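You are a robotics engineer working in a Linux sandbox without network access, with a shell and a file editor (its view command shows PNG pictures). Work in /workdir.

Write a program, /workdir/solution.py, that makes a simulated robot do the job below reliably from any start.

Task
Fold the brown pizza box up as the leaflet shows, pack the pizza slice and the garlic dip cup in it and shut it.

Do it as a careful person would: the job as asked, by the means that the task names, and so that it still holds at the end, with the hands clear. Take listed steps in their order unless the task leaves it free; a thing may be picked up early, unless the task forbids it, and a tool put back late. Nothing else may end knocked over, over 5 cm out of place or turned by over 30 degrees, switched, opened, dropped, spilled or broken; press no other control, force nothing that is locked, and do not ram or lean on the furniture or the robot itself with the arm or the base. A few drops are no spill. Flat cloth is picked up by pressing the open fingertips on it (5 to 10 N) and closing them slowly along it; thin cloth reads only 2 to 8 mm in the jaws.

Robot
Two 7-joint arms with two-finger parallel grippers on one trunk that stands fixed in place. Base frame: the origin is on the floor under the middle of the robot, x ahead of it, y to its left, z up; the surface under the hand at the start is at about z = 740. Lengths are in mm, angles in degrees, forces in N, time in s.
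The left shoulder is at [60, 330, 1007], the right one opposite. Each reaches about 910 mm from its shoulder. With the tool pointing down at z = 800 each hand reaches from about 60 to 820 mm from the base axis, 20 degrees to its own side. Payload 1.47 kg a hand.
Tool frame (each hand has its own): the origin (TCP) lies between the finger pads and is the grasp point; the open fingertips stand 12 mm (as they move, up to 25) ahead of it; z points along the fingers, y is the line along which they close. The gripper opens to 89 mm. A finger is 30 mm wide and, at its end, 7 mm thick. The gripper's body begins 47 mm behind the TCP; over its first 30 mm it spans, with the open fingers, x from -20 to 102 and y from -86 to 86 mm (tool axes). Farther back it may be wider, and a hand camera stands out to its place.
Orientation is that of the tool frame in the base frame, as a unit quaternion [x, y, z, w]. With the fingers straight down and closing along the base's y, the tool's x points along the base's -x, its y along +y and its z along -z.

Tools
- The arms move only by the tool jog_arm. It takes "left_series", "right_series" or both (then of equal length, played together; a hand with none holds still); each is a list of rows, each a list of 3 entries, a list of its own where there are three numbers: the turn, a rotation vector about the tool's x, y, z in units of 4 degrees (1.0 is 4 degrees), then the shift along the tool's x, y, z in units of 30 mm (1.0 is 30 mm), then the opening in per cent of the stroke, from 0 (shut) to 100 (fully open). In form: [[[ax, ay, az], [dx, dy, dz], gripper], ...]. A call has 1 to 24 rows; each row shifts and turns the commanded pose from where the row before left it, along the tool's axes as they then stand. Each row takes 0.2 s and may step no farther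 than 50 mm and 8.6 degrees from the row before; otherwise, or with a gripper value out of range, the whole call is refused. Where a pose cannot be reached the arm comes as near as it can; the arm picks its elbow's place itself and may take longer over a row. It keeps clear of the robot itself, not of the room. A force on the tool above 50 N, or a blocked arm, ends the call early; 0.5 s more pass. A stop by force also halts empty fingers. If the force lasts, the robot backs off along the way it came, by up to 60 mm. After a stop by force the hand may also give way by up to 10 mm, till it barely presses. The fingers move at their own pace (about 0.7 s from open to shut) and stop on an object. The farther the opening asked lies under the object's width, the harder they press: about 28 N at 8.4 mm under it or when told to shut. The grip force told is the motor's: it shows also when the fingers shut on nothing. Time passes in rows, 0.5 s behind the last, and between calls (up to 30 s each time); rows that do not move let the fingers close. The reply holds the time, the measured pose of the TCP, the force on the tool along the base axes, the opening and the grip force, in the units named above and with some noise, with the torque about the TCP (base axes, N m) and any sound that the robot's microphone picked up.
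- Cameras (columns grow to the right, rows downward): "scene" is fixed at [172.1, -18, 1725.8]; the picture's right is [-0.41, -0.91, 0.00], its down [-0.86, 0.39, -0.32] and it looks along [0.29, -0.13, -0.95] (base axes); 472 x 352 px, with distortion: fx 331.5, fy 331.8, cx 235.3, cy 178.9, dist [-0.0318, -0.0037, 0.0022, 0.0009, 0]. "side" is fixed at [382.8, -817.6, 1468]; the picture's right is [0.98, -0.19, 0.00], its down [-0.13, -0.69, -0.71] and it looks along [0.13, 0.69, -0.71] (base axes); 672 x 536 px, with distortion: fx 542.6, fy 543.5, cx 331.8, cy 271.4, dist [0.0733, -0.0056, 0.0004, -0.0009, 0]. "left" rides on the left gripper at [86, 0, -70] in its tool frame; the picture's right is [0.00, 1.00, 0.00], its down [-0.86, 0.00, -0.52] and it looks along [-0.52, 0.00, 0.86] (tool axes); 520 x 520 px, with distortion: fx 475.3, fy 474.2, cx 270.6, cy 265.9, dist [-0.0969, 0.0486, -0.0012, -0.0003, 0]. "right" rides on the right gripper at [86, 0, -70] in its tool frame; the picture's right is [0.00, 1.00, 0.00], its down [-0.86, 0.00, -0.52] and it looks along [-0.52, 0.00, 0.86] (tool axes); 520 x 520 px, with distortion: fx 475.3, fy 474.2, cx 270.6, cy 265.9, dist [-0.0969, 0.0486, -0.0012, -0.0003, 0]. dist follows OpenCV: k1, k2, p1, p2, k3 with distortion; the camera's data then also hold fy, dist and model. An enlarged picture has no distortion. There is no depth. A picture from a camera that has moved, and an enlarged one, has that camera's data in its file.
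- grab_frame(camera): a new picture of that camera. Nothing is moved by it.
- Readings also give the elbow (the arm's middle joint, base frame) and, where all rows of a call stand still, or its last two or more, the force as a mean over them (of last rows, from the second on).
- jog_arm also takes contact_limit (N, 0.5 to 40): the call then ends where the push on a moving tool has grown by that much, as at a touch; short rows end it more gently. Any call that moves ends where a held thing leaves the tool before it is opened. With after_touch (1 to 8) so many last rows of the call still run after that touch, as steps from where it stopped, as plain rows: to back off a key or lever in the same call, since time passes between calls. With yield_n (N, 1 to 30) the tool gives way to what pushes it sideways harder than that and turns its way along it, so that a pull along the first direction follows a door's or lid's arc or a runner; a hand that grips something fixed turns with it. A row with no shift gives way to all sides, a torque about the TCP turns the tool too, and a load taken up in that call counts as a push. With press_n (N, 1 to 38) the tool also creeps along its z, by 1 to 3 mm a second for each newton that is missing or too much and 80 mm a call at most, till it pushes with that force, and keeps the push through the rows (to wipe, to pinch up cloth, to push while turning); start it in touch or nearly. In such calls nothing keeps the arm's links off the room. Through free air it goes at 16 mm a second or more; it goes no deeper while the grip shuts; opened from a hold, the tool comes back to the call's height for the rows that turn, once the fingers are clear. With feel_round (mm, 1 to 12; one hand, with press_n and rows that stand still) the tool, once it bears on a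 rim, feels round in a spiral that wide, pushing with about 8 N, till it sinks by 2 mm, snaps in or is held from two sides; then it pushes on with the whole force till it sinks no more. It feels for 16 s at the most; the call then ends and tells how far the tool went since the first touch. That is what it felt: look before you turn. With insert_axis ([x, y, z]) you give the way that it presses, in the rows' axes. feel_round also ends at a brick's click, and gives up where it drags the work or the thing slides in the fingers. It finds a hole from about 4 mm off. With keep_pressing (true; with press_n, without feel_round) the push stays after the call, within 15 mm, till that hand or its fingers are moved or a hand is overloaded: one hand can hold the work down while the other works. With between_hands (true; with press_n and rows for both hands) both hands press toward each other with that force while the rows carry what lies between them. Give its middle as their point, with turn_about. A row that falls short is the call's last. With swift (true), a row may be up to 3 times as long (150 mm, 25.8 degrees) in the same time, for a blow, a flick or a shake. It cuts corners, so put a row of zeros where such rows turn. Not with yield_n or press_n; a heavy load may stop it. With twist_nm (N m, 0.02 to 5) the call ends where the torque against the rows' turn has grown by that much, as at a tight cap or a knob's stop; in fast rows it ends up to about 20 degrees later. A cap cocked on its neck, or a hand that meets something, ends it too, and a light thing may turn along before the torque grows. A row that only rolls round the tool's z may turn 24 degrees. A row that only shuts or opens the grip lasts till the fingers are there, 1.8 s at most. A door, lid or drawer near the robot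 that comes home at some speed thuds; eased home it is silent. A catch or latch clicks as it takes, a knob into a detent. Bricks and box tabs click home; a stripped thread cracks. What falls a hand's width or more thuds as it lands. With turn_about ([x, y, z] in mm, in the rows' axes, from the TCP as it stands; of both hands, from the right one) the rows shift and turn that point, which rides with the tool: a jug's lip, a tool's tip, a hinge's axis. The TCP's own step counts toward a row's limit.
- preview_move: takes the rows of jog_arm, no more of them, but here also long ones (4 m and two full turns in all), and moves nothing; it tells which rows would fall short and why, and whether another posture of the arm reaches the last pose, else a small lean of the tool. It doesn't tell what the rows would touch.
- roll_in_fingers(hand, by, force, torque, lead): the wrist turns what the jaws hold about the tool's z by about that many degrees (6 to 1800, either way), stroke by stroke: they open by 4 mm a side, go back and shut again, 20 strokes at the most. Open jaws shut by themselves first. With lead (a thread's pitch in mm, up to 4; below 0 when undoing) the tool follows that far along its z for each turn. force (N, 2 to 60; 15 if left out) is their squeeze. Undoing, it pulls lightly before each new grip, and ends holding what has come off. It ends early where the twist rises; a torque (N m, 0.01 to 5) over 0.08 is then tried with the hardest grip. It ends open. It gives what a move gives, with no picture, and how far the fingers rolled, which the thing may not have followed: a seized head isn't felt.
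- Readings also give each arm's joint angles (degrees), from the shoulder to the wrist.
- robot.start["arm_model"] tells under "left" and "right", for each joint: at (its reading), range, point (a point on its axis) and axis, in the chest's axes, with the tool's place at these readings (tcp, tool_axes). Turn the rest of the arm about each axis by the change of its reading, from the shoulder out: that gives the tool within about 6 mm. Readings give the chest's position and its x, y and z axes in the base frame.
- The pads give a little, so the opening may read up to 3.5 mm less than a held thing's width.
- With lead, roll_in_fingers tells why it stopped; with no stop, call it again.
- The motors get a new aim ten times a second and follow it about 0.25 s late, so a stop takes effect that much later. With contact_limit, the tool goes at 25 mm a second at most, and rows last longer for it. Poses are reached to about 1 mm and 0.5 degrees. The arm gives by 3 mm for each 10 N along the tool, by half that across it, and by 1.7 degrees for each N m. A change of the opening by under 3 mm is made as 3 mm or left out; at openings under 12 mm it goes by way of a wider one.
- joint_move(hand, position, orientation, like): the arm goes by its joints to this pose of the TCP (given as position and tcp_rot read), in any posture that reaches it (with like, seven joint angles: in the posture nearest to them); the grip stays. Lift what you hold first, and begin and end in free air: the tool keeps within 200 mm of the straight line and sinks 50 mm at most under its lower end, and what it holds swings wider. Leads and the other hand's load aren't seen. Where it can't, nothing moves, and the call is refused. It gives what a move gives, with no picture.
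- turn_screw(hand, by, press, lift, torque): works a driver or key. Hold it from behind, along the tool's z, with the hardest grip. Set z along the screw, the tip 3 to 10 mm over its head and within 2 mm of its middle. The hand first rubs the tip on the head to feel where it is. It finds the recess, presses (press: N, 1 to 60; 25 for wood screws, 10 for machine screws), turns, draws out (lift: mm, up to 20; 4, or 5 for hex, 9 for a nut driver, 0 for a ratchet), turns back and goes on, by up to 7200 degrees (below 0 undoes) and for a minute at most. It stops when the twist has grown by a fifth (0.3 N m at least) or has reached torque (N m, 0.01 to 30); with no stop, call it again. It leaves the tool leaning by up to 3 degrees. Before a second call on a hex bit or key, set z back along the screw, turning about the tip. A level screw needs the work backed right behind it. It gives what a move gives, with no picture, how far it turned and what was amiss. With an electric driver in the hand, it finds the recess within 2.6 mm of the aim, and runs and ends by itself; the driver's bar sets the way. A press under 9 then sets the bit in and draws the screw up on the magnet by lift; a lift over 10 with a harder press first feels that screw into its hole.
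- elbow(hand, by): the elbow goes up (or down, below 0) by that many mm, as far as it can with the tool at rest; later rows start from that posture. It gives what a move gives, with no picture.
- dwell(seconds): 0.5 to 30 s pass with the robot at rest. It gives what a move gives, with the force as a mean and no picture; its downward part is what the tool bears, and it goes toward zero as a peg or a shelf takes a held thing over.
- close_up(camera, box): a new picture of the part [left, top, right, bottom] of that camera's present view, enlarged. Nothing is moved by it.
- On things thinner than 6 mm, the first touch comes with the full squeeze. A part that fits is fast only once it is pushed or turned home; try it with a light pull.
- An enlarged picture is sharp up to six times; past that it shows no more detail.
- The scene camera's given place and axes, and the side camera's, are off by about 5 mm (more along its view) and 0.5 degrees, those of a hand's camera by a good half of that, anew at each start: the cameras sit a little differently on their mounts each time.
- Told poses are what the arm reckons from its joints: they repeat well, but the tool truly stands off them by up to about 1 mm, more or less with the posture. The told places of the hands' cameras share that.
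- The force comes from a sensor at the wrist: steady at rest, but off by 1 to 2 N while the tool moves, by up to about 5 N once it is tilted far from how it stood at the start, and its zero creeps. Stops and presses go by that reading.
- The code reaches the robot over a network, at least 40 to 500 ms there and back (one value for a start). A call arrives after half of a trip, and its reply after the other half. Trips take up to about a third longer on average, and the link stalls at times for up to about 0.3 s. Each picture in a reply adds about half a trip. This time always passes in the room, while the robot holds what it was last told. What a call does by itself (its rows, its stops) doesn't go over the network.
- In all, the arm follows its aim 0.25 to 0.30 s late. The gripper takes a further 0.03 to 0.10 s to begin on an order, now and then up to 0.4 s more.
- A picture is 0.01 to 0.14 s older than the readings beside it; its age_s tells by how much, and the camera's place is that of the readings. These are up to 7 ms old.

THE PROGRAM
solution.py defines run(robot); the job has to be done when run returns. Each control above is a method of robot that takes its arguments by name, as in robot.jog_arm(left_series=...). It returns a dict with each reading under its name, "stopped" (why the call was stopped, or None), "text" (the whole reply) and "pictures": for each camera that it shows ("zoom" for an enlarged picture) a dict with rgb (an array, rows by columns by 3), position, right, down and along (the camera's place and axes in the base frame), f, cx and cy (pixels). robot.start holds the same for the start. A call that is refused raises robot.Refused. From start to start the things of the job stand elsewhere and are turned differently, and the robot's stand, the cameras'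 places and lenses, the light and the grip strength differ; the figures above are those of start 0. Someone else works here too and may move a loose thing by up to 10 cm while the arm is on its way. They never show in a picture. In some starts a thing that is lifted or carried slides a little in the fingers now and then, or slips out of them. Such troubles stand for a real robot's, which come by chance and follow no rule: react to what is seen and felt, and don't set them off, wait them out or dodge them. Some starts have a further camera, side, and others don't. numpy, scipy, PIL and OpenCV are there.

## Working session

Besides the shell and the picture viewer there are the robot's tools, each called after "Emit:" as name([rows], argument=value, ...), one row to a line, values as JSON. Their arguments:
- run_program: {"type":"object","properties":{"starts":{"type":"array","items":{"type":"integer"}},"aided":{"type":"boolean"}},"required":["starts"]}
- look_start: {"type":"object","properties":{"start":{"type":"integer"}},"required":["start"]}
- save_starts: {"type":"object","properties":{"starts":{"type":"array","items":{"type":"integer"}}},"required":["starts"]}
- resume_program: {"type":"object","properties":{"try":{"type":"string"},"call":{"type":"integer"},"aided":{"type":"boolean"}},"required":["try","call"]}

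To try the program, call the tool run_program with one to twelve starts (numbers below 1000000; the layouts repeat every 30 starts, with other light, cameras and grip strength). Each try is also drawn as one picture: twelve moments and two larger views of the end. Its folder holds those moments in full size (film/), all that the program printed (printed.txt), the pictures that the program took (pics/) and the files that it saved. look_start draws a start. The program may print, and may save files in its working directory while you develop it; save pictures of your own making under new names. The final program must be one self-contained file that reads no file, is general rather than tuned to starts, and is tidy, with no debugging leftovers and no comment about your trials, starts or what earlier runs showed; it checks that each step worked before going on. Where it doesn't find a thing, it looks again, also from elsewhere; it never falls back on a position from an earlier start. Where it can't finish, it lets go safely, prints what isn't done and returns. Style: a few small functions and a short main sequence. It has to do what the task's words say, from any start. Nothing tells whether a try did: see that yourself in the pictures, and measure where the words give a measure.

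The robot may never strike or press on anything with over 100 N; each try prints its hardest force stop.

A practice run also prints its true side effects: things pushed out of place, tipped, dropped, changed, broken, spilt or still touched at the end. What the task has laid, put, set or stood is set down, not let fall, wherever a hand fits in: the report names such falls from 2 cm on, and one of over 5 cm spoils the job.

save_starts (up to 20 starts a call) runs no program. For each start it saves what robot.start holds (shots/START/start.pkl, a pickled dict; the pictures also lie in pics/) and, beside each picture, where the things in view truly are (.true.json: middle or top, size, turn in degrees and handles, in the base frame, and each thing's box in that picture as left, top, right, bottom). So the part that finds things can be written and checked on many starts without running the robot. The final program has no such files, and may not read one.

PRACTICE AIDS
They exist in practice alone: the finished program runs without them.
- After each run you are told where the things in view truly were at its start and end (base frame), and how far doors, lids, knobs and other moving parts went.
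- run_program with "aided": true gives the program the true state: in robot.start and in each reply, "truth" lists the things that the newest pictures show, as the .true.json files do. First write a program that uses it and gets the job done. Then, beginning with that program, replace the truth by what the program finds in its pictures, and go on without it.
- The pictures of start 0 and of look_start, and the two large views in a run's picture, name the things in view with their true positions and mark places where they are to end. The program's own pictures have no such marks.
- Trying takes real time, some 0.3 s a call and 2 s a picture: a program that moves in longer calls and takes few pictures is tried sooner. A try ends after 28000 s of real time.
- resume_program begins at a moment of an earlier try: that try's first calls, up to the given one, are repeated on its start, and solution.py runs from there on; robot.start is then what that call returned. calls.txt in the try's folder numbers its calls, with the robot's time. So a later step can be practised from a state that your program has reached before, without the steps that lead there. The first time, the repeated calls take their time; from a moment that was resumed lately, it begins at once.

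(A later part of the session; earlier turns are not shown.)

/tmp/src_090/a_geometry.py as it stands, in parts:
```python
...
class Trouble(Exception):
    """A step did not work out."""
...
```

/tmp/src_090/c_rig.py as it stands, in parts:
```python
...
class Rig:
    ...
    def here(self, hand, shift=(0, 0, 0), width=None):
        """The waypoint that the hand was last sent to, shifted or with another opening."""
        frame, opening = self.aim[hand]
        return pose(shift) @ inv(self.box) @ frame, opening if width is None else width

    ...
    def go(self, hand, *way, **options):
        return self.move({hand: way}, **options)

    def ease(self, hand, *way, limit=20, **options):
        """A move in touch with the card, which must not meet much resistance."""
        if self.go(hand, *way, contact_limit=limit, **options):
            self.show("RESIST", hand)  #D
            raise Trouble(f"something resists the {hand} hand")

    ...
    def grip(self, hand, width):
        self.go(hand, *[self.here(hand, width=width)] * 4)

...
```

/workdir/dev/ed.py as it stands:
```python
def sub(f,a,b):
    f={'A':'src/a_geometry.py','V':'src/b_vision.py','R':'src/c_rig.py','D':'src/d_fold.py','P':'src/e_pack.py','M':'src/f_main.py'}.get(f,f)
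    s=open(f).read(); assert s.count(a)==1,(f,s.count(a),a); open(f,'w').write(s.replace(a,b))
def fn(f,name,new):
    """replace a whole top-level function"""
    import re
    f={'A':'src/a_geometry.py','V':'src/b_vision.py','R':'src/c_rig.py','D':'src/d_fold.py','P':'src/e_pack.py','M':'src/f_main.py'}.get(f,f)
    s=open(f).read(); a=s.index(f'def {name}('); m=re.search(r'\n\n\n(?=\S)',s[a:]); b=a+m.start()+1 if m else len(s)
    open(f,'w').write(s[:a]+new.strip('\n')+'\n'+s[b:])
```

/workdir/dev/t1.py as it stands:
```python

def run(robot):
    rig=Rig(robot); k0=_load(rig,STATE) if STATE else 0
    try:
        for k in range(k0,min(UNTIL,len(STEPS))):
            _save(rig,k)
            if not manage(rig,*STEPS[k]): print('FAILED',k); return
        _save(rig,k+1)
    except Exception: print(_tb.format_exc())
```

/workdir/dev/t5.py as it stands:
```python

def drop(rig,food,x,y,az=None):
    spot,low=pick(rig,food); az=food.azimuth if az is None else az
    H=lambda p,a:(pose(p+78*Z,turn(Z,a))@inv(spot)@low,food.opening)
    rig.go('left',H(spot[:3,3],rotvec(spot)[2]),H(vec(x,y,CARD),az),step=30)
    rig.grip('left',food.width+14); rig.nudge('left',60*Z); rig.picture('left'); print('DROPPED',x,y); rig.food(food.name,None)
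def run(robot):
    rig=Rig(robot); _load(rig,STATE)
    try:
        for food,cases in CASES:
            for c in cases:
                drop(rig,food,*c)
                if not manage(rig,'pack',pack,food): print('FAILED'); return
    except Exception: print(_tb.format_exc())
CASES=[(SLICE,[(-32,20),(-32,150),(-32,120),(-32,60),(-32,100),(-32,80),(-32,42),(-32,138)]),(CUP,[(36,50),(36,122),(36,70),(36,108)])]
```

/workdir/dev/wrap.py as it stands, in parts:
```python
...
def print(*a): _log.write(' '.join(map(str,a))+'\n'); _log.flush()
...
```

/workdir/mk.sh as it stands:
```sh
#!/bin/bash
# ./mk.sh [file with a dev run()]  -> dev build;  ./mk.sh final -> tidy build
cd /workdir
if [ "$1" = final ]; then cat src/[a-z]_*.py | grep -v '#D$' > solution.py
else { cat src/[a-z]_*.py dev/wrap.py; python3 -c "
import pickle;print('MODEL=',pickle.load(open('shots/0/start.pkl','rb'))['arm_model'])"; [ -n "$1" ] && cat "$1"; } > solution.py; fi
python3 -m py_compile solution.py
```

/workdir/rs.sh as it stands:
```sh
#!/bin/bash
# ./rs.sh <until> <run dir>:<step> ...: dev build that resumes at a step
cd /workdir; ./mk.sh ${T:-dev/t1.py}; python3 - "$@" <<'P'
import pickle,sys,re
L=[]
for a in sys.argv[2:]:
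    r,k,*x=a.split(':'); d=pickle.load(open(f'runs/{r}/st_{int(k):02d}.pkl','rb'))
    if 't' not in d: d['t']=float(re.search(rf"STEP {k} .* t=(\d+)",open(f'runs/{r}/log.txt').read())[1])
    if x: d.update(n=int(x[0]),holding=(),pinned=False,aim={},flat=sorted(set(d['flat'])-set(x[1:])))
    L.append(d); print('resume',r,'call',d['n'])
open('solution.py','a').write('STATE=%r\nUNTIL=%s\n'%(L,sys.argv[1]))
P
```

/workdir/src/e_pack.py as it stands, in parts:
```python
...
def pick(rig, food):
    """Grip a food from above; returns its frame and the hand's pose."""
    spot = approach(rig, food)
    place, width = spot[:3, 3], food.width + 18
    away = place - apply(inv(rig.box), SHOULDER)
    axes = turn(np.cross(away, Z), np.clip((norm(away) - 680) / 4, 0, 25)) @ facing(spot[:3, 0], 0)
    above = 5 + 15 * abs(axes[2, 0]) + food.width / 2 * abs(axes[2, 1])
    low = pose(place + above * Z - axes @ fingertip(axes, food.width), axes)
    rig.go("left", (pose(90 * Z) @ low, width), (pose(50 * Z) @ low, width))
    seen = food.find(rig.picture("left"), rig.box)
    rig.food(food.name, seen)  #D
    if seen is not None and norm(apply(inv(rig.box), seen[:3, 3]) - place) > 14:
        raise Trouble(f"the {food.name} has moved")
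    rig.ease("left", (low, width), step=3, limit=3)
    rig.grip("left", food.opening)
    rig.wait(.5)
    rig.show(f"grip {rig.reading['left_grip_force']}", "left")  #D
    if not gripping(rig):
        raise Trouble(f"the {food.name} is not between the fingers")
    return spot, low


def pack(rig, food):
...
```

```bash
cd /workdir; sed -n '/STEP 17/,$p' runs/091_start174/log.txt | cut -c1-230 | sed 's/Rfe=.*iw=[0-9]*//' | head -24; sed -n '/STEP 15/,/STEP 16/p' runs/091_start177/log.txt | cut -c1-150; for d in runs/091_start*; do grep -h "^lower\|^tuck" $d/log.txt | head -5| sed 's/.* R p.*F\[\(.*\)\] g.*lid=\([0-9]*\).*/\1 (\2)/' | awk '{printf "%s %s  ", $3,$4} END {print ""}'; done
```

```text
STEP 17 shut the lid #369 t=681 at [ 448.6 -126.5] -1
locate 56  #371 t=682 box[-0.5  0.5] yaw0.2 | Rs=91 Ls=89  Lbe=85 lid=-1 Rw=96 Lw=96 fl=68
90         L p[ -0.8 121.   44.5] e[-0.8  0.  -0.5] F[-1.4  0.6 -0.5] g50.4 R p[  -1.1 -137.7  209.1] e[-1.1  0.6 -0.4] F[ 0.7 -0.2  0.1] g50.4 | Rs=91 Ls=89  bw=80 lid=6 Rw=95 Lw=96 fl=68
70         L p[ -0.8 121.5  44.5] e[-0.8  0.5 -0.5] F[-1.4  3.6 -0.3] g50.4 R p[ -1.4 -63.3  90.2] e[-1.4  0.2  0.2] F[ 1.2 -1.7  2.3] g50.8 |  Rbe=90 Lbe=90 bw=90 lid=68 Rw=95 Lw=96 fl=68
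tuck       L p[-0.5 93.9 98. ] e[-0.5  1.4  0.2] F[-0.7  4.3  0.6] g50.8 R p[ -1.4 -63.4  90. ] e[-1.4  0.1 -0. ] F[ 0.1 -2.2  2.5] g50.4 |  Rbe=89 Lbe=89 bw=85 lid=75 Rw=95 Lw=96 fl=113
lower79    L p[-0.8 96.3 87.2] e[0. 0. 0.] F[-1.4  3.1 -0.1] g50.4 R p[ -1.1 -60.5  88.3] e[0. 0. 0.] F[-0.1 -1.2  2.9] g60.0 |  Rbe=89 Lbe=89 bw=86 lid=78 Rw=95 Lw=96 fl=98
shut the lid: the lid jams
TROUBLE    #381 t=706 box[-1.4 -3.5] yaw0.2 |  Rbe=89 Lbe=89 bw=86 lid=78 Rw=95 Lw=96 fl=98
locate 56  #412 t=752 box[0.1 0.6] yaw0.2 | Rs=91 Ls=89  Lbe=86 lid=46 Rw=95 Lw=95 fl=68
90         L p[ -0.7 121.   44.6] e[-0.7  0.  -0.4] F[-1.4  1.   0.1] g50.0 R p[   0.9 -139.   209.2] e[ 0.9 -0.7 -0.3] F[ 0.8 -0.1  0.2] g50.4 | Rs=91 Ls=89  bw=50 lid=46 Rw=95 Lw=95 fl=68
70         L p[ -0.8 121.1  44.7] e[-0.8  0.1 -0.3] F[-1.6  1.2  0.4] g50.0 R p[  0.8 -64.5  90.2] e[ 0.8 -1.1  0.2] F[0.2 0.  1.7] g47.2 |  Rbe=89 Lbe=89 bw=86 lid=74 Rw=95 Lw=96 fl=68
tuck       L p[-0.6 93.  98.2] e[-0.6  0.5  0.4] F[-1.1  3.7  0.8] g50.0 R p[  0.8 -65.4  90.9] e[ 0.8 -2.   0.9] F[ 0.4 -1.9  2. ] g50.4 |  Rbe=89 Lbe=89 bw=85 lid=74 Rw=95 Lw=96 fl=110
lower79    L p[-0.9 96.2 85.2] e[-0.9 -0.1 -0.3] F[-0.8  2.9 -0.8] g50.0 R p[  1.1 -61.6  87.7] e[ 1.1 -1.6  2.8] F[-1.5 -2.4  8.6] g50.8 |  Rbe=90 Lbe=89 bw=87 lid=77 Rw=95 Lw=96 fl=111
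lower83    L p[-0.8 99.7 76.4] e[-0.8  0.2 -0.4] F[-0.9  3.  -1.1] g50.0 R p[  1.3 -60.6  85.8] e[ 1.3 -2.   3.3] F[-2.  -2.   9.6] g50.8 |  Rbe=90 Lbe=89 bw=87 lid=80 Rw=95 Lw=96 fl=107
lower86    L p[ -0.3 102.1  73.7] e[-0.3 -0.  -1.1] F[-1.4  3.1 -1.7] g50.0 R p[  1.9 -59.6  84.2] e[ 1.9 -1.9  3.6] F[-2.  -2.9 10.2] g51.2 |  Rbe=90 Lbe=90 bw=88 lid=82 Rw=95 Lw=96 fl=102
lower88    L p[ -0.6 104.3  73.4] e[-0.6  0.2 -0.3] F[-1.2  3.4 -1.4] g50.0 R p[  2.  -59.3  83. ] e[ 2.  -2.2  3.7] F[-2.  -2.5 10.1] g51.2 |  Rbe=90 Lbe=90 bw=88 lid=84 Rw=95 Lw=96 fl=96
out        L p[ -0.2  67.5 111.5] e[-0.2  0.5  0.3] F[-1.5  0.6  0.2] g50.0 R p[  1.9 -58.5  80. ] e[ 1.9 -1.4  0.7] F[ 0.9 -0.2  2.7] g50.0 |  Rbe=90 Lbe=90 bw=88 lid=89 Rw=95 Lw=96 fl=90
lower88    L p[-0.3 68.2 89.6] e[-0.3 -0.5  0.2] F[-1.4  0.9  0.2] g50.0 R p[  1.9 -58.7  80. ] e[ 1.9 -1.6  0.7] F[ 0.8 -0.3  2.6] g50.0 |  Rbe=90 Lbe=90 bw=88 lid=89 Rw=95 Lw=96 fl=90
lower92    L p[ 0.  69.1 78.7] e[ 0.  -0.1  0.5] F[-1.6  0.9  0.1] g50.0 R p[  1.7 -58.2  76.8] e[ 1.7 -2.1  0.2] F[ 0.7 -0.6  2.7] g50.4 |  Rbe=90 Lbe=90 bw=88 lid=94 Rw=95 Lw=96 fl=86
top 44.0   L p[ 0.2 69.  72.3] e[-0.1 -0.   1.9] F[-0.9  1.3  3.4] g50.0 R p[  1.5 -57.9  76.4] e[ 1.5 -1.8 -0.2] F[ 0.5 -0.1  0.7] g50.4 |  Rbe=90 Lbe=90 bw=88 lid=95 Rw=95 Lw=96 fl=85
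locate 56  #439 t=812 box[ 1.5 -0.2] yaw0.1 | Rs=91 Ls=91  bw=88 lid=95 Rw=95 Lw=96 fl=85
end [-0.1 -0.1] #441 t=815 box[ 1.5 -0.2] yaw0.1 |  Rbe=90 Lbe=90 bw=88 lid=95 Rw=95 Lw=96 fl=85
STEP 18  #442 t=818 at [ 447.5 -129.8] -1
STEP 15 pack the slice #358 t=659 at [ 462.9 -122.7] -2
locate 56  #360 t=661 box[-0.8 -1. ] yaw-0.3 | Rs=90 Ls=89 Rfe=90 Lfe=90 fw=90 wt=80 iw=99 Rbe=86 lid=-1 Rw=95 Lw=95 fl=69
food #366 pizza slice  true(box)[253.8 309.9  10. ] yaw58 tilt0 err[-2.3 -2.5] 1.1
food #368 pizza slice  true(box)[253.8 309.9  10. ] yaw58 tilt0 err[-4.2 -4.2] 1.1
grip 0.4   L p[251.8 307.   27.1] e[0.1 0.  0.1] F[-0.5 -0.3 -0.7] g47.6 | Lfe=90 fw=90 wt=80 iw=99 Rbe=86 Lbe=85 bw=30 lid=-1 Rw=95 Lw=95 fl=69
pack the slice: the pizza slice is not between the fingers
TROUBLE    #371 t=682 box[-0.8 -1. ] yaw-0.3 | Lfe=90 fw=90 wt=80 iw=99 Rbe=86 Lbe=85 bw=30 lid=-1 Rw=95 Lw=95 fl=69
   >> left hand out of reach, approached as far as the arm can: row 2 (row 2: the arm is stretched; short by 13.0 mm and 0.0 degrees)
survey 103 #383 t=701 box[-1.6 -0.5] yaw0.0 | lid=-1 Rw=95 Lw=95 fl=69
locate 56  #385 t=706 box[-0.9 -1. ] yaw-0.2 | Rs=90 Ls=89 Rfe=90 Lfe=90 fw=90 wt=80 iw=99 Rbe=86 Lbe=85 bw=30 Rw=95 Lw=95
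food #391 pizza slice  true(box)[254.6 310.   10. ] yaw59 tilt0 err[-2.7 -2.5] 0.1
food #393 pizza slice  true(box)[254.6 310.   10. ] yaw59 tilt0 err[-4.5 -4.7] 0.1
grip 1.5   L p[250.5 308.2  26.9] e[-1.3  0.8 -0.3] F[-0.2 -0.2  1.1] g47.2 | Ls=89 Rfe=90 Lfe=90 fw=90 wt=80 iw=99 Lbe=85 lid=-1 Rw=95 Lw=95 fl=69
over 1.6   L p[-32.6  -5.4  44. ] e[-0.4  0.7 -1.8] F[-0.4 -0.4 -1.6] g47.2 | Rs=90 Ls=89 Rfe=90 Lfe=90 fw=90 wt=80 iw=99 Rbe=86 Lbe=85 bw=30 lid=-1 R
down 1.9   L p[-33.2  -5.3  29.5] e[0. 0. 0.] F[-0.2  0.1 -1. ] g47.2 | Rs=90 Ls=89 Rfe=90 Lfe=90 fw=90 wt=80 iw=99 Rbe=86 Lbe=85 bw=30 lid=-1 Rw=95
locate 56  #402 t=740 box[-1. -1.] yaw-0.3 | Rs=90 Ls=89 Rfe=90 Lfe=90 fw=90 wt=80 iw=99 Rbe=86 Lbe=85 bw=30 Rw=95 Lw=95
food #402 pizza slice  true(box)[-33.  -2.  13.] yaw90 tilt0 err[ 0. -3.] -0.6
STEP 16 pack the cup #402 t=740 at [ 464. -122.] -2
3.7 (74)  9.1 (76)  10.8 (79)  12.2 (80)  13.1 (82)  
1.2 (72)  6.9 (74)  7.2 (77)  9.3 (78)  9.5 (80)  
2.5 (75)  2.9 (78)  2. (74)  8.6 (77)  9.6 (80)  
1.3 (74)  9.3 (76)  10. (79)  11.7 (80)  11.8 (83)  
2. (72)  7.1 (75)  8.8 (77)  11.2 (79)  10.2 (80)  
0.9 (74)  6.1 (77)  6.9 (79)  9.4 (79)  9.7 (81)  
```

```bash
cd /workdir; for d in runs/08[4-9]* runs/091*; do echo -n "$d: "; grep -h "^grip\|^over\|^down" $d/log.txt | sed 's/^\([a-z]\)[a-z]* \([0-9.]*\) .* g\([0-9.]*\) .*/\1\2@\3/' | tr '\n' ' '; echo; done; grep -n "^38[01]\|^379" runs/091_start174/calls.txt; cat > dev/t6.py <<'P'
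def run(robot):
    print(robot.start.get('text')); print(robot.start.get('stopped'))
    import builtins; builtins.print(robot.start.get('text')[:900])
P
./mk.sh dev/t6.py
```

```text
runs/084_start97: 
runs/085_start97: 
runs/086_start97: 
runs/087_start107: g0.8@49.3 o1.4@49.0 d2.0@49.0 g17.6@47.6 o17.9@47.6 d17.2@47.6 
runs/088_start44: g2.6@47.9 o2.5@47.9 d2.5@47.9 g17.6@47.3 o18.2@47.3 d18.1@47.3 
runs/089_start107: g2.3@47.6 g2.6@47.9 o1.6@47.9 d2.0@47.9 g3.0@47.6 g3.2@47.6 o2.4@47.6 d2.3@47.6 g2.8@47.6 
runs/091_start168: g1.7@47.2 o1.0@47.2 d0.8@47.2 g18.1@47.2 o18.1@47.2 d18.4@47.2 
runs/091_start173: g2.2@48.0 o2.4@47.7 d2.7@47.7 g18.5@47.7 o18.3@47.7 d17.9@47.7 
runs/091_start174: g1.4@47.6 o1.5@47.6 d1.3@47.6 g18.2@47.6 o17.8@47.6 d18.1@47.6 
runs/091_start175: g2.3@48.0 o2.4@48.0 d2.7@48.0 g17.7@47.5 o17.6@47.5 d17.9@47.5 
runs/091_start177: g0.4@47.6 g1.5@47.2 o1.6@47.2 d1.9@47.2 g17.7@47.6 o18.6@47.6 d18.0@47.6 
runs/091_start179: g3.0@48.0 o2.8@47.5 d2.2@47.5 g17.9@47.5 o18.4@47.5 d18.7@47.5 
379:379 700.9 s jog_arm
380:380 703.9 s jog_arm
381:381 705.5 s jog_arm
```

Emit:
resume_program(try="091_start174", call=381, aided=true)

```text
start 174: the program ran to its end; ended at 706 s after 0 calls; force stops 0; side effects: lunch box lid is still touched; lunch box flap is still touched; picture: runs/092_start174/film.png
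truly, at the start (base frame, mm): brown pizza box middle [457.0, -84.0, 741.0], turned 170.0 degrees; pizza slice middle [422.0, 181.0, 750.0], turned 168.0 degrees; brown pizza box inside top [457.0, -86.0, 743.0], turned 170.0 degrees; garlic dip cup middle [628.0, 233.0, 752.0], turned -139.0 degrees; brown pizza box back wall middle [437.0, -198.0, 741.0], turned to -0.0 degrees (shut 90.0, open 0.0); brown pizza box right side middle [348.0, -65.0, 741.0], turned to 0.0 degrees (shut 90.0, open 0.0); brown pizza box left side middle [566.0, -103.0, 741.0], turned to 0.0 degrees (shut 90.0, open 0.0); brown pizza box right back ear middle [328.0, -178.0, 741.0], turned to 0.0 degrees (shut 90.0, open 0.0); brown pizza box left back ear middle [546.0, -217.0, 741.0], turned to 0.0 degrees (shut 90.0, open 0.0); brown pizza box front wall middle [477.0, 30.0, 741.0], turned to -0.0 degrees (shut 90.0, open 0.0); brown pizza box wall top middle [482.0, 57.0, 741.0], turned to -0.0 degrees (shut 90.0, open 0.0); brown pizza box right front ear middle [369.0, 51.0, 741.0], turned to -0.0 degrees (shut 90.0, open 0.0); brown pizza box left front ear middle [586.0, 12.0, 741.0], turned to -0.0 degrees (shut 90.0, open 0.0); brown pizza box lid middle [418.0, -307.0, 741.0], turned to 0.0 degrees (shut 90.0, open 0.0); brown pizza box inner wall middle [487.0, 83.0, 741.0], turned to 0.0 degrees (shut 90.0, open 0.0); brown pizza box right lid wing middle [318.0, -293.0, 741.0], turned to 0.0 degrees (shut 90.0, open 0.0)
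truly, at the end (base frame, mm): brown pizza box middle [447.0, -130.0, 741.0], turned 179.0 degrees; pizza slice middle [415.0, -142.0, 753.0], turned 179.0 degrees; brown pizza box inside top [447.0, -132.0, 743.0], turned 179.0 degrees; garlic dip cup middle [483.0, -138.0, 755.0], turned -111.0 degrees; brown pizza box lid flap middle [449.0, -56.0, 817.0], turned to 97.7 degrees (shut 90.0, open 0.0); brown pizza box wall top middle [449.0, -42.0, 790.0], turned to 80.9 degrees (shut 90.0, open 0.0); brown pizza box lid middle [447.0, -142.0, 813.0], turned to 78.5 degrees (shut 90.0, open 0.0); brown pizza box front wall middle [449.0, -38.0, 766.0], turned to 89.5 degrees (shut 90.0, open 0.0); brown pizza box inner wall middle [449.0, -45.0, 767.0], turned to 98.1 degrees (shut 90.0, open 0.0); brown pizza box back wall middle [446.0, -223.0, 766.0], turned to 85.8 degrees (shut 90.0, open 0.0); brown pizza box left front ear middle [507.0, -43.0, 766.0], turned to 89.6 degrees (shut 90.0, open 0.0); brown pizza box right front ear middle [392.0, -41.0, 765.0], turned to 89.6 degrees (shut 90.0, open 0.0); brown pizza box right back ear middle [387.0, -218.0, 765.0], turned to 89.4 degrees (shut 90.0, open 0.0); brown pizza box left back ear middle [506.0, -220.0, 766.0], turned to 89.3 degrees (shut 90.0, open 0.0); brown pizza box right lid wing middle [367.0, -132.0, 796.0], turned to 95.4 degrees (shut 90.0, open 0.0); brown pizza box left lid wing middle [528.0, -135.0, 796.0], turned to 95.5 degrees (shut 90.0, open 0.0)
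truly, parts that move: brown pizza box back wall turns from 90 (shut) to 0 (open) degrees: -0 at the start, -0.1 to 90.5 on the way, 85.8 at the end; brown pizza box right side turns from 90 (shut) to 0 (open) degrees: 0 at the start, 0 to 157.4 on the way, 91 at the end; brown pizza box left side turns from 90 (shut) to 0 (open) degrees: 0 at the start, 0 to 147.1 on the way, 89.3 at the end; brown pizza box right back ear turns from 90 (shut) to 0 (open) degrees: 0 at the start, -67.2 to 150.7 on the way, 89.4 at the end; brown pizza box left back ear turns from 90 (shut) to 0 (open) degrees: 0 at the start, -29.2 to 150.5 on the way, 89.3 at the end; brown pizza box front wall turns from 90 (shut) to 0 (open) degrees: -0 at the start, -0.2 to 90.6 on the way, 89.5 at the end; brown pizza box wall top turns from 90 (shut) to 0 (open) degrees: -0 at the start, -0 to 97.2 on the way, 80.9 at the end; brown pizza box right front ear turns from 90 (shut) to 0 (open) degrees: -0 at the start, -67.3 to 145.5 on the way, 89.6 at the end
time_s: 705.5
left_position: [449.7, -30.3, 827.4]
left_tcp_rot: [-0.678, 0.689, -0.178, -0.185]
left_wrist_force: [-1.3, 3.1, -0.1]
left_torque: [-0.08, -0.19, 0.08]
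left_grip_width: 50.4
left_grip_force: 0.6
left_joint angles: [14.4, 17.6, 24.3, 127.5, 43.4, 24.9, -92.4]
left_elbow: [184.9, 276.1, 1271.9]
right_position: [446.3, -186.8, 828.1]
right_tcp_rot: [0.663, 0.649, 0.267, -0.262]
right_wrist_force: [-0.1, -1.2, 2.9]
right_torque: [-0.09, 0.02, 0.04]
right_grip_width: 60.0
right_grip_force: 0.2
right_joint angles: [102.5, -30.1, -99.8, 145.7, 29.2, 30.3, -113.6]
right_elbow: [144.0, -469.8, 1256.1]
left joints allow a turn about the tool's z of: [160.0, -280.0]
right joints allow a turn about the tool's z of: [310.0, -130.0]
chest position: [-0.0, -0.0, 1007.1]
chest axes: [[1.0, 0.0, 0.0001], [0.0, 1.0, 0.0], [-0.0001, 0.0, 1.0]]
stopped in row 4 (right hand): the force on the
```

```bash
cd /workdir; tail -4 runs/092_start174/log.txt
```

```text
chest position: [-0.0, -0.0, 1007.1]
chest axes: [[1.0, 0.0, 0.0001], [0.0, 1.0, 0.0], [-0.0001, 0.0, 1.0]]
stopped in row 4 (right hand): the force on the tool changed by as much as was asked; the commanded pose now lies on the row's line, as far along as the tool got
stopped in row 4 (right hand): the force on the tool changed by as much as was asked; the commanded pose now lies on the row's line, as far along as the tool got
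```

```bash
cd /workdir; for d in runs/083*; do echo -n "$d: "; sed -n '/STEP 15/,/STEP 16/p' $d/log.txt | grep -h "^grip\|^over\|^down\|^w[0-9]\|^squee" | cut -c1-200 | sed 's/ L p.* g\([0-9.]*\) .*/@\1/' | tr '\n' ' '; echo; done; ls runs | sed -n '/^08[2-8]/p' | tr '\n' ' '; sed -n '/STEP 15/,$p' runs/084_start97/log.txt | head -5; head -30 runs/086_start97/log.txt | cut -c1-150
```

```text
runs/083_start102: grip 4.7  @46.0 over 4.5  @45.6 down 4.5  @45.6 
runs/083_start103: grip 0.1  @44.3 grip 4.7  @45.9 over 3.8  @45.6 down 4.4  @45.6 
runs/083_start107: grip 3.6  @45.9 down 0.1  @43.5 grip 3.0  @44.9 over 2.8  @44.9 down 2.4  @44.9 
runs/083_start109: grip 4.2  @45.7 over 3.5  @45.7 down 4.7  @45.7 
runs/083_start34: grip 4.0  @46.1 over 3.6  @45.5 down 4.2  @45.5 
runs/083_start44: grip 5.1  @45.6 over 4.8  @45.1 down 4.8  @45.1 
runs/083_start82: grip 4.5  @46.5 over 4.3  @45.9 down 4.0  @45.9 
runs/083_start97: grip 1.9  @44.8 over 1.6  @44.8 down 2.1  @44.8 
083_start102 083_start103 083_start107 083_start109 083_start34 083_start44 083_start82 083_start97 084_start97 085_start97 086_start97 087_start107 088_start44  49.2:1.6 49.2:2.2 49.2:1.8 49.2:2.0 -0.7
 49.2:1.6 49.2:2.2 48.8:1.7 48.8:1.7 -0.5
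 48.1:2.6 48.1:3.4 47.7:2.7 48.1:2.4 -0.7
 49.6:1.2 48.8:1.7 48.8:1.7 48.8:1.7 -0.3
 48.5:2.0 48.5:2.1 48.5:1.9 48.5:1.8 -0.1
 49.2:2.3 49.2:1.8 49.2:1.7 49.2:2.0 -0.2
 48.8:1.7 48.8:2.2 48.8:1.3 48.8:1.2 -0.5
 48.1:2.2 48.1:2.3 48.1:1.6 48.1:1.9 -0.6
 48.8:1.3 48.8:2.7 48.8:1.0 48.8:1.4 -0.2
 48.8:1.9 48.8:2.1 48.5:1.7 48.5:1.6 -0.4
 49.2:1.8 49.2:1.4 49.2:1.0 49.2:1.1 -0.4
 48.8:1.6 49.2:1.8 48.8:1.5 48.8:1.4 -0.1
 47.4:2.9 47.4:2.9 47.4:2.6 47.4:1.8 -0.1
 49.2:1.6 49.2:2.3 48.8:1.8 48.8:1.2 0.0
 47.7:3.0 47.7:2.7 47.7:2.0 47.7:2.5 -0.5
 49.2:1.9 49.2:1.6 49.2:0.8 49.2:1.6 0.0
 47.7:2.3 47.7:2.8 47.7:2.4 47.4:2.7 -0.3
 49.2:1.8 49.2:1.9 49.2:1.6 49.2:1.2 -0.4
 48.8:2.0 48.8:2.2 48.8:1.8 48.8:1.5 -0.4
 48.5:1.7 48.5:1.2 48.5:1.6 48.5:1.8 -0.3
 49.2:1.8 49.2:1.7 49.2:1.2 49.2:1.1 -0.2
 48.8:2.2 49.2:1.9 48.8:1.2 48.8:1.5 -0.7
 49.6:1.2 49.2:1.6 49.2:1.7 49.2:1.2 -0.3
 48.8:1.9 48.8:1.1 48.8:1.7 48.8:1.5 -0.5
 47.7:2.8 47.7:2.7 47.7:2.3 47.7:2.0 -0.5
 49.2:1.3 49.2:1.6 49.2:1.3 49.2:1.4 -0.5
 48.1:2.4 48.5:2.3 48.1:1.9 48.1:2.1 -0.2
 48.1:2.3 48.1:2.5 47.7:2.7 47.7:2.1 -0.4
 47.7:2.2 47.7:2.6 47.7:2.4 47.7:2.1 -0.3
 49.2:2.5 49.2:1.5 49.2:1.9 49.2:1.9 -0.5
```

```bash
cd /workdir; sed -i 's/^CASES=.*/CASES=[(SLICE,[(-32,120),(-32,60),(-32,100),(-32,80),(-32,42),(-32,138)]),(CUP,[(36,50),(36,122),(36,70),(36,108)])]/' dev/t5.py; T=dev/t5.py ./rs.sh 17 091_start175:15
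```

```text
resume 091_start175 call 357
```

Emit:
resume_program(try="091_start175", call=357, aided=true)

```text
start 175: the program ran to its end; ended at 894 s after 109 calls; force stops 0; side effects: lunch box right side is still touched; picture: runs/093_start175/film.png
truly, at the start (base frame, mm): brown pizza box middle [447.0, -214.0, 741.0], turned 155.0 degrees; pizza slice middle [594.0, 136.0, 750.0], turned 146.0 degrees; brown pizza box inside top [447.0, -216.0, 743.0], turned 155.0 degrees; garlic dip cup middle [419.0, 87.0, 752.0], turned 2.0 degrees; brown pizza box right side middle [347.0, -167.0, 741.0], turned to 0.0 degrees (shut 90.0, open 0.0); brown pizza box back wall middle [398.0, -319.0, 741.0], turned to -0.0 degrees (shut 90.0, open 0.0); brown pizza box right back ear middle [298.0, -272.0, 741.0], turned to 0.0 degrees (shut 90.0, open 0.0); brown pizza box left side middle [548.0, -261.0, 741.0], turned to 0.0 degrees (shut 90.0, open 0.0); brown pizza box front wall middle [496.0, -109.0, 741.0], turned to -0.0 degrees (shut 90.0, open 0.0); brown pizza box right front ear middle [397.0, -61.0, 741.0], turned to -0.0 degrees (shut 90.0, open 0.0); brown pizza box left back ear middle [499.0, -365.0, 741.0], turned to 0.0 degrees (shut 90.0, open 0.0); brown pizza box wall top middle [508.0, -85.0, 741.0], turned to -0.0 degrees (shut 90.0, open 0.0); brown pizza box lid middle [352.0, -419.0, 741.0], turned to 0.0 degrees (shut 90.0, open 0.0); brown pizza box inner wall middle [519.0, -60.0, 741.0], turned to 0.0 degrees (shut 90.0, open 0.0); brown pizza box left front ear middle [597.0, -155.0, 741.0], turned to -0.0 degrees (shut 90.0, open 0.0); brown pizza box right lid wing middle [259.0, -380.0, 741.0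], turned to 0.0 degrees (shut 90.0, open 0.0)
truly, at the end (base frame, mm): brown pizza box middle [451.0, -118.0, 741.0], turned 180.0 degrees; pizza slice middle [418.0, -138.0, 753.0], turned 179.0 degrees; brown pizza box inside top [451.0, -120.0, 743.0], turned 180.0 degrees; brown pizza box right side middle [365.0, -117.0, 766.0], turned to 91.1 degrees (shut 90.0, open 0.0); brown pizza box right back ear middle [391.0, -207.0, 765.0], turned to 86.6 degrees (shut 90.0, open 0.0); brown pizza box back wall middle [450.0, -231.0, 753.0], turned to 29.3 degrees (shut 90.0, open 0.0); brown pizza box inner wall middle [452.0, -33.0, 767.0], turned to 97.2 degrees (shut 90.0, open 0.0); brown pizza box right front ear middle [395.0, -29.0, 765.0], turned to 89.6 degrees (shut 90.0, open 0.0); brown pizza box wall top middle [452.0, -29.0, 790.0], turned to 81.8 degrees (shut 90.0, open 0.0); brown pizza box front wall middle [452.0, -26.0, 766.0], turned to 89.5 degrees (shut 90.0, open 0.0); brown pizza box left back ear middle [510.0, -208.0, 766.0], turned to 86.1 degrees (shut 90.0, open 0.0); brown pizza box left side middle [538.0, -118.0, 766.0], turned to 89.7 degrees (shut 90.0, open 0.0); brown pizza box lid flap middle [449.0, -402.0, 865.0], turned to 68.3 degrees (shut 90.0, open 0.0); brown pizza box left front ear middle [509.0, -30.0, 766.0], turned to 89.6 degrees (shut 90.0, open 0.0); brown pizza box lid middle [450.0, -328.0, 805.0], turned to -1.6 degrees (shut 90.0, open 0.0); brown pizza box right lid wing middle [370.0, -322.0, 823.0], turned to 95.2 degrees (shut 90.0, open 0.0)
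truly, parts that move: brown pizza box right side turns from 90 (shut) to 0 (open) degrees: 0 at the start, 0 to 155.9 on the way, 91.1 at the end; brown pizza box back wall turns from 90 (shut) to 0 (open) degrees: -0 at the start, -0.2 to 86 on the way, 29.3 at the end; brown pizza box right back ear turns from 90 (shut) to 0 (open) degrees: 0 at the start, -62.6 to 151 on the way, 86.6 at the end; brown pizza box left side turns from 90 (shut) to 0 (open) degrees: 0 at the start, 0 to 148.2 on the way, 89.7 at the end; brown pizza box front wall turns from 90 (shut) to 0 (open) degrees: -0 at the start, -0.1 to 90.5 on the way, 89.5 at the end; brown pizza box right front ear turns from 90 (shut) to 0 (open) degrees: -0 at the start, -62.6 to 144.6 on the way, 89.6 at the end; brown pizza box left back ear turns from 90 (shut) to 0 (open) degrees: 0 at the start, -33.8 to 151 on the way, 86.1 at the end; brown pizza box wall top turns from 90 (shut) to 0 (open) degrees: -0 at the start, -0 to 97.5 on the way, 81.8 at the end
```

```bash
cd /workdir; grep -v "^locate" runs/093_start175/log.txt | cut -d'|' -f1 | cut -c1-150; ls runs/093_start175/g_*png | tr '\n' ' ' | sed 's/runs.093_start175.//g'; cat mg.sh
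```

```text
food #365 pizza slice  true(box)[140.3 253.8  10. ] yaw57 tilt0 err[3. 4.] 1.1
food #367 pizza slice  true(box)[140.3 253.8  10. ] yaw57 tilt0 err[0.9 0.8] 1.1
grip 1.6   L p[142.9 257.6  27.2] e[0. 0. 0.] F[ 0.5 -0.6  1. ] g48.0 
DROPPED -32 120
food #374 pizza slice - true(box)[-31.5 126.2  39. ] yaw91 tilt34
food #382 pizza slice  true(box)[-31.2 126.2  39. ] yaw91 tilt34 err[0.8 5. ] -3.0
food #384 pizza slice  true(box)[-31.2 126.2  39. ] yaw91 tilt34 err[0.7 4.8] -5.4
food #386 pizza slice - true(box)[-31.2 126.2  39. ] yaw91 tilt34
grip 2.3   L p[-29.9 130.6  27.6] e[ 0.6 -0.4  0.8] F[ 0.7 -0.2  2. ] g48.0 
over 2.4   L p[-31.8  -6.2  45.2] e[ 0.2 -0.2 -0.2] F[ 0.2 -0.8 -0.2] g48.0 
down 2.3   L p[-32.1  -6.7  29.5] e[-0.1 -0.7  0.1] F[ 0.3 -1.2  0.9] g48.0 
food #395 pizza slice  true(box)[-32.  -21.1  13. ] yaw89 tilt0 err[0. 5.] 1.0
food #399 pizza slice  true(box)[-32.1 -21.4  13. ] yaw89 tilt0 err[-1.  5.] 1.0
food #401 pizza slice  true(box)[-32.1 -21.4  13. ] yaw89 tilt0 err[-1.  3.] 1.0
grip 3.0   L p[-32.7 -15.5  27.3] e[0.4 0.9 0.5] F[ 0.9 -1.3  2.7] g48.0 
DROPPED -32 60
food #408 pizza slice - true(box)[-29.7  48.7  41. ] yaw90 tilt32
food #412 pizza slice  true(box)[-29.1  48.9  41. ] yaw90 tilt32 err[0. 2.] -0.0
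food #414 pizza slice  true(box)[-29.1  48.9  41. ] yaw90 tilt32 err[-1.  3.] -0.0
food #416 pizza slice - true(box)[-29.1  48.9  41. ] yaw90 tilt32
grip 2.1   L p[-29.9  51.8  27.8] e[ 0.2 -0.1  1. ] F[ 0.5 -1.6  2. ] g48.0 
over 2.1   L p[-31.3  -6.1  45.8] e[ 0.7 -0.1  0.4] F[ 0.4 -0.7 -0.5] g48.0 
down 2.2   L p[-31.4  -6.2  29.4] e[ 0.6 -0.2 -0. ] F[ 0.4 -0.9 -0.5] g48.0 
food #425 pizza slice  true(box)[-31.8  -0.5  13. ] yaw90 tilt0 err[-0.  4.] 2.6
food #429 pizza slice  true(box)[-31.5  -0.2  13. ] yaw90 tilt0 err[-0.  4.] 2.6
food #431 pizza slice  true(box)[-31.5  -0.2  13. ] yaw90 tilt0 err[-1.  3.] -0.0
grip 3.2   L p[-31.6   3.8  26.6] e[-0.1 -0.  -0.2] F[ 0.9 -1.3  2.8] g48.4 
DROPPED -32 100
food #438 pizza slice - true(box)[-32.5 129.8  38. ] yaw90 tilt32
food #446 pizza slice  true(box)[-32.9 130.6  38. ] yaw90 tilt32 err[0. 6.] -0.0
food #448 pizza slice  true(box)[-32.9 130.6  38. ] yaw90 tilt32 err[0.6 4.9] -5.2
food #450 pizza slice - true(box)[-32.9 130.6  38. ] yaw90 tilt32
grip 2.7   L p[-32.  135.4  28.8] e[ 0.3 -0.1  2. ] F[ 0.3 -0.6  1.6] g48.0 
over 2.8   L p[-32.   -6.   45.7] e[0.  0.  0.3] F[ 0.2 -0.9 -0.6] g48.0 
down 2.3   L p[-32.   -6.1  29.2] e[0. 0. 0.] F[ 0.3 -0.7 -0.3] g47.5 
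food #459 pizza slice  true(box)[-32.8 -20.4  13. ] yaw89 tilt0 err[0. 5.] 1.0
food #463 pizza slice  true(box)[-32.5 -20.4  13. ] yaw89 tilt0 err[0. 5.] 1.0
food #465 pizza slice  true(box)[-32.5 -20.4  13. ] yaw89 tilt0 err[0. 3.] 1.0
RESIST     L p[-32.9 -15.7  26.1] e[0. 0. 0.] F[ 0.7 -1.2  0.8] g71.9 
Traceback (most recent call last):
  File "solution.py", line 1211, in run
    drop(rig,food,*c)
    ~~~~^^^^^^^^^^^^^
  File "solution.py", line 1202, in drop
    spot,low=pick(rig,food); az=food.azimuth if az is None else az
             ~~~~^^^^^^^^^^
  File "solution.py", line 969, in pick
    rig.ease("left", (low, width), step=3, limit=3)
    ~~~~~~~~^^^^^^^^^^^^^^^^^^^^^^^^^^^^^^^^^^^^^^^
  File "solution.py", line 422, in ease
    raise Trouble(f"something resists the {hand} hand")
<run_path>.Trouble: something resists the left hand

g_359.png g_363.png g_365.png g_367.png g_374.png g_376.png g_380.png g_382.png g_384.png g_386.png g_395.png g_397.png g_399.png g_401.png g_408.png g_410.png g_412.png g_414.png g_416.png g_425.png g_427.png g_429.png g_431.png g_438.png g_440.png g_444.png g_446.png g_448.png g_450.png g_459.png g_461.png g_463.png g_465.png #!/bin/bash
# ./mg.sh <start> <from> <to> [run]: montage of grabbed pictures
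cd /workdir; python3 -c "
import cv2,glob,numpy as np,os
d=sorted(glob.glob('runs/${4:-*}_start$1'))[-1]
f=sorted(glob.glob(d+'/g_*.png'))[$2:$3]
W=${W:-330}
im=[cv2.putText(cv2.resize(cv2.convertScaleAbs(cv2.imread(x),alpha=1.4),(W,W),interpolation=cv2.INTER_AREA),os.path.basename(x)[2:5],(4,16),0,.55,(0,255,255),1) for x in f]
C=min(4,len(im))
while len(im)%C: im.append(0*im[0])
cv2.imwrite('pics/m.png',np.vstack([np.hstack(im[k:k+C]) for k in range(0,len(im),C)]))"
```

```bash
cd /workdir; python3 - <<'P'
import sys; sys.path.insert(0,'dev')
from ed import *
sub('P','''    rig.ease("left", (low, width), step=3, limit=3)
    rig.grip("left", food.opening)''','''    rig.go("left", (low, width), step=3, contact_limit=3)
    if rig.here("left")[0][2, 3] > low[2, 3] + 4:
        raise Trouble(f"the fingers do not get down beside the {food.name}")
    rig.grip("left", food.opening)''')
sub('P','''    return spot, low

''','''    return spot, rig.here("left")[0]

''')
P
sed -i 's/^CASES=.*/CASES=[(SLICE,[(-32,80),(-32,42),(-32,138),(-32,90)]),(CUP,[(36,50),(36,122),(36,70),(36,108),(36,88),(36,100),(36,78)])]/' dev/t5.py; T=dev/t5.py ./rs.sh 17 091_start175:15
```

```text
resume 091_start175 call 357
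```

Emit:
resume_program(try="091_start175", call=357, aided=true)

```text
start 175: the program ran to its end; ended at 1046 s after 239 calls; force stops 0; side effects: none; picture: runs/094_start175/film.png
truly, at the start (base frame, mm): brown pizza box middle [447.0, -214.0, 741.0], turned 155.0 degrees; pizza slice middle [594.0, 136.0, 750.0], turned 146.0 degrees; brown pizza box inside top [447.0, -216.0, 743.0], turned 155.0 degrees; garlic dip cup middle [419.0, 87.0, 752.0], turned 2.0 degrees; brown pizza box right side middle [347.0, -167.0, 741.0], turned to 0.0 degrees (shut 90.0, open 0.0); brown pizza box back wall middle [398.0, -319.0, 741.0], turned to -0.0 degrees (shut 90.0, open 0.0); brown pizza box right back ear middle [298.0, -272.0, 741.0], turned to 0.0 degrees (shut 90.0, open 0.0); brown pizza box left side middle [548.0, -261.0, 741.0], turned to 0.0 degrees (shut 90.0, open 0.0); brown pizza box front wall middle [496.0, -109.0, 741.0], turned to -0.0 degrees (shut 90.0, open 0.0); brown pizza box right front ear middle [397.0, -61.0, 741.0], turned to -0.0 degrees (shut 90.0, open 0.0); brown pizza box left back ear middle [499.0, -365.0, 741.0], turned to 0.0 degrees (shut 90.0, open 0.0); brown pizza box wall top middle [508.0, -85.0, 741.0], turned to -0.0 degrees (shut 90.0, open 0.0); brown pizza box lid middle [352.0, -419.0, 741.0], turned to 0.0 degrees (shut 90.0, open 0.0); brown pizza box inner wall middle [519.0, -60.0, 741.0], turned to 0.0 degrees (shut 90.0, open 0.0); brown pizza box left front ear middle [597.0, -155.0, 741.0], turned to -0.0 degrees (shut 90.0, open 0.0); brown pizza box right lid wing middle [259.0, -380.0, 741.0], turned to 0.0 degrees (shut 90.0, open 0.0)
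truly, at the end (base frame, mm): brown pizza box middle [452.0, -116.0, 741.0], turned 179.0 degrees; pizza slice middle [420.0, -28.0, 802.0], turned -180.0 degrees; brown pizza box inside top [452.0, -118.0, 743.0], turned 179.0 degrees; garlic dip cup middle [419.0, 87.0, 752.0], turned 2.0 degrees; brown pizza box wall top middle [453.0, -28.0, 790.0], turned to 81.8 degrees (shut 90.0, open 0.0); brown pizza box inner wall middle [453.0, -31.0, 767.0], turned to 97.3 degrees (shut 90.0, open 0.0); brown pizza box front wall middle [453.0, -24.0, 766.0], turned to 89.5 degrees (shut 90.0, open 0.0); brown pizza box left front ear middle [510.0, -28.0, 766.0], turned to 89.6 degrees (shut 90.0, open 0.0); brown pizza box right side middle [366.0, -115.0, 766.0], turned to 91.1 degrees (shut 90.0, open 0.0); brown pizza box left side middle [538.0, -117.0, 766.0], turned to 89.7 degrees (shut 90.0, open 0.0); brown pizza box left back ear middle [511.0, -207.0, 766.0], turned to 86.1 degrees (shut 90.0, open 0.0); brown pizza box right back ear middle [392.0, -205.0, 765.0], turned to 86.6 degrees (shut 90.0, open 0.0); brown pizza box back wall middle [451.0, -229.0, 753.0], turned to 29.4 degrees (shut 90.0, open 0.0); brown pizza box right lid wing middle [370.0, -320.0, 823.0], turned to 95.1 degrees (shut 90.0, open 0.0); brown pizza box left lid wing middle [530.0, -321.0, 823.0], turned to 95.4 degrees (shut 90.0, open 0.0); brown pizza box lid middle [450.0, -326.0, 805.0], turned to -1.7 degrees (shut 90.0, open 0.0)
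truly, parts that move: brown pizza box right side turns from 90 (shut) to 0 (open) degrees: 0 at the start, 0 to 91.1 on the way, 91.1 at the end; brown pizza box back wall turns from 90 (shut) to 0 (open) degrees: -0 at the start, -0 to 29.4 on the way, 29.4 at the end; brown pizza box right back ear turns from 90 (shut) to 0 (open) degrees: 0 at the start, 0 to 86.6 on the way, 86.6 at the end; brown pizza box left side turns from 90 (shut) to 0 (open) degrees: 0 at the start, 0 to 89.7 on the way, 89.7 at the end; brown pizza box front wall turns from 90 (shut) to 0 (open) degrees: -0 at the start, -0 to 89.5 on the way, 89.5 at the end; brown pizza box right front ear turns from 90 (shut) to 0 (open) degrees: -0 at the start, -0 to 89.6 on the way, 89.6 at the end; brown pizza box left back ear turns from 90 (shut) to 0 (open) degrees: 0 at the start, 0 to 86.1 on the way, 86.1 at the end; brown pizza box wall top turns from 90 (shut) to 0 (open) degrees: -0 at the start, -0 to 81.8 on the way, 81.8 at the end
```

```bash
cd /workdir; grep -v "^locate" runs/094_start175/log.txt | cut -d'|' -f1 | cut -c1-130 | sed 's/pizza slice//; s/true(box)//' | grep -v "^over\|^down\|^survey\|^TROUBLE"
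```

```text
food #365   [140.3 253.8  10. ] yaw57 tilt0 err[2.7 3.5] 1.1
food #367   [140.3 253.8  10. ] yaw57 tilt0 err[0.9 0.8] 1.1
grip 1.7   L p[143.2 257.4  26.8] e[ 0.2 -0.  -0. ] F[ 0.3 -0.4  1.6] g48.4 
DROPPED -32 80
food #374  - [-32.8  49.2  41. ] yaw91 tilt32
food #378   [-32.6  49.   41. ] yaw90 tilt32 err[1. 1.] -0.0
food #380   [-32.6  49.   41. ] yaw90 tilt32 err[0. 2.] -0.0
food #382  - [-32.6  49.   41. ] yaw90 tilt32
grip 2.5   L p[-32.1  50.8  28.5] e[ 0.5 -0.2  1.7] F[ 0.8 -1.5  2. ] g48.0 
food #391   [-30.3   0.6  13. ] yaw90 tilt0 err[-0.  5.] 2.7
food #395   [-29.8   0.4  13. ] yaw91 tilt0 err[-1.  4.] -0.0
food #397   [-29.8   0.4  13. ] yaw91 tilt0 err[-1.  4.] -0.0
grip 2.7   L p[-30.8   3.6  27.5] e[ 0.  -0.8  0.7] F[ 1.  -1.3  2.4] g48.0 
DROPPED -32 42
food #404  - [-32.1  33.4  37. ] yaw90 tilt27
food #408   [-32.3  33.8  37. ] yaw89 tilt27 err[0.2 3. ] -1.7
food #410   [-32.3  33.8  37. ] yaw89 tilt27 err[0. 3.] 1.0
food #412  - [-32.3  33.8  37. ] yaw89 tilt27
grip 2.2   L p[-31.5  35.7  27.8] e[ 0.9 -1.1  1. ] F[ 0.6 -1.6  2. ] g48.0 
food #421   [-32.   -2.6  13. ] yaw91 tilt0 err[-1.  5.] -0.0
food #425   [-31.9  -2.5  13. ] yaw91 tilt0 err[0. 5.] -0.0
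food #427   [-31.9  -2.5  13. ] yaw91 tilt0 err[0. 4.] -0.0
grip 2.9   L p[-31.3   3.1  26.3] e[ 0.7  0.6 -0.5] F[ 0.4 -1.2  2.8] g48.8 
DROPPED -32 138
food #434  - [-30.3 135.5  49. ] yaw91 tilt16
food #442   [-30.5 135.7  49. ] yaw91 tilt16 err[0. 6.] 0.0
food #444   [-30.5 135.7  49. ] yaw91 tilt16 err[0. 4.] 0.0
food #446  - [-30.5 135.7  49. ] yaw91 tilt16
grip 2.7   L p[-30.1 140.   26.5] e[ 0.4  0.3 -0.3] F[ 1.2 -0.4  2. ] g48.0 
food #455   [-30.4 -14.4  13. ] yaw91 tilt0 err[-0.  5.] 2.6
food #459   [-30.2 -14.3  13. ] yaw91 tilt0 err[-0.  5.] 2.6
food #461   [-30.2 -14.3  13. ] yaw91 tilt0 err[0. 3.] 0.0
grip 2.9   L p[-30.5  -9.7  26.7] e[-0.1 -0.4 -0.1] F[ 0.6 -0.8  2.3] g48.4 
DROPPED -32 90
food #468  - [-32.3  87.6  62. ] yaw91 tilt9
food #472  - [-32.1  87.9  62. ] yaw91 tilt9
food #476  - [-32.4  87.8  62. ] yaw91 tilt9
food #480  - [-32.4  87.8  62. ] yaw90 tilt9
food #484  - [-32.5  87.7  62. ] yaw91 tilt9
food #488  - [-32.5  87.9  62. ] yaw91 tilt9
pack: the  does not keep still
food #506  - [-32.5  87.8  62. ] yaw91 tilt9
food #510  - [-32.6  87.5  62. ] yaw91 tilt9
food #514  - [-32.5  87.7  62. ] yaw91 tilt9
food #518  - [-32.2  87.9  62. ] yaw91 tilt9
food #522  - [-32.6  87.7  62. ] yaw91 tilt9
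pack: the  does not keep still
food #540  - [-32.5  87.7  62. ] yaw91 tilt9
food #544  - [-31.9  87.7  62. ] yaw91 tilt9
food #548  - [-33.   88.1  62. ] yaw90 tilt9
food #552  - [-32.6  88.   62. ] yaw91 tilt9
food #556  - [-32.5  87.5  62. ] yaw91 tilt9
pack: the  does not keep still
food #574  - [-32.6  87.9  62. ] yaw91 tilt9
food #578  - [-32.3  87.9  62. ] yaw91 tilt9
food #582  - [-32.5  87.8  62. ] yaw91 tilt9
food #586  - [-32.5  87.6  62. ] yaw91 tilt9
food #590  - [-32.4  87.9  62. ] yaw91 tilt9
pack: the  does not keep still
FAILED
```

```bash
cd /workdir; sed -i 's/^CASES=.*/CASES=[(CUP,[(36,50),(36,122),(36,66),(36,112),(36,75),(36,102)])]/' dev/t5.py; T=dev/t5.py ./rs.sh 17 091_start175:16
```

```text
resume 091_start175 call 376
```

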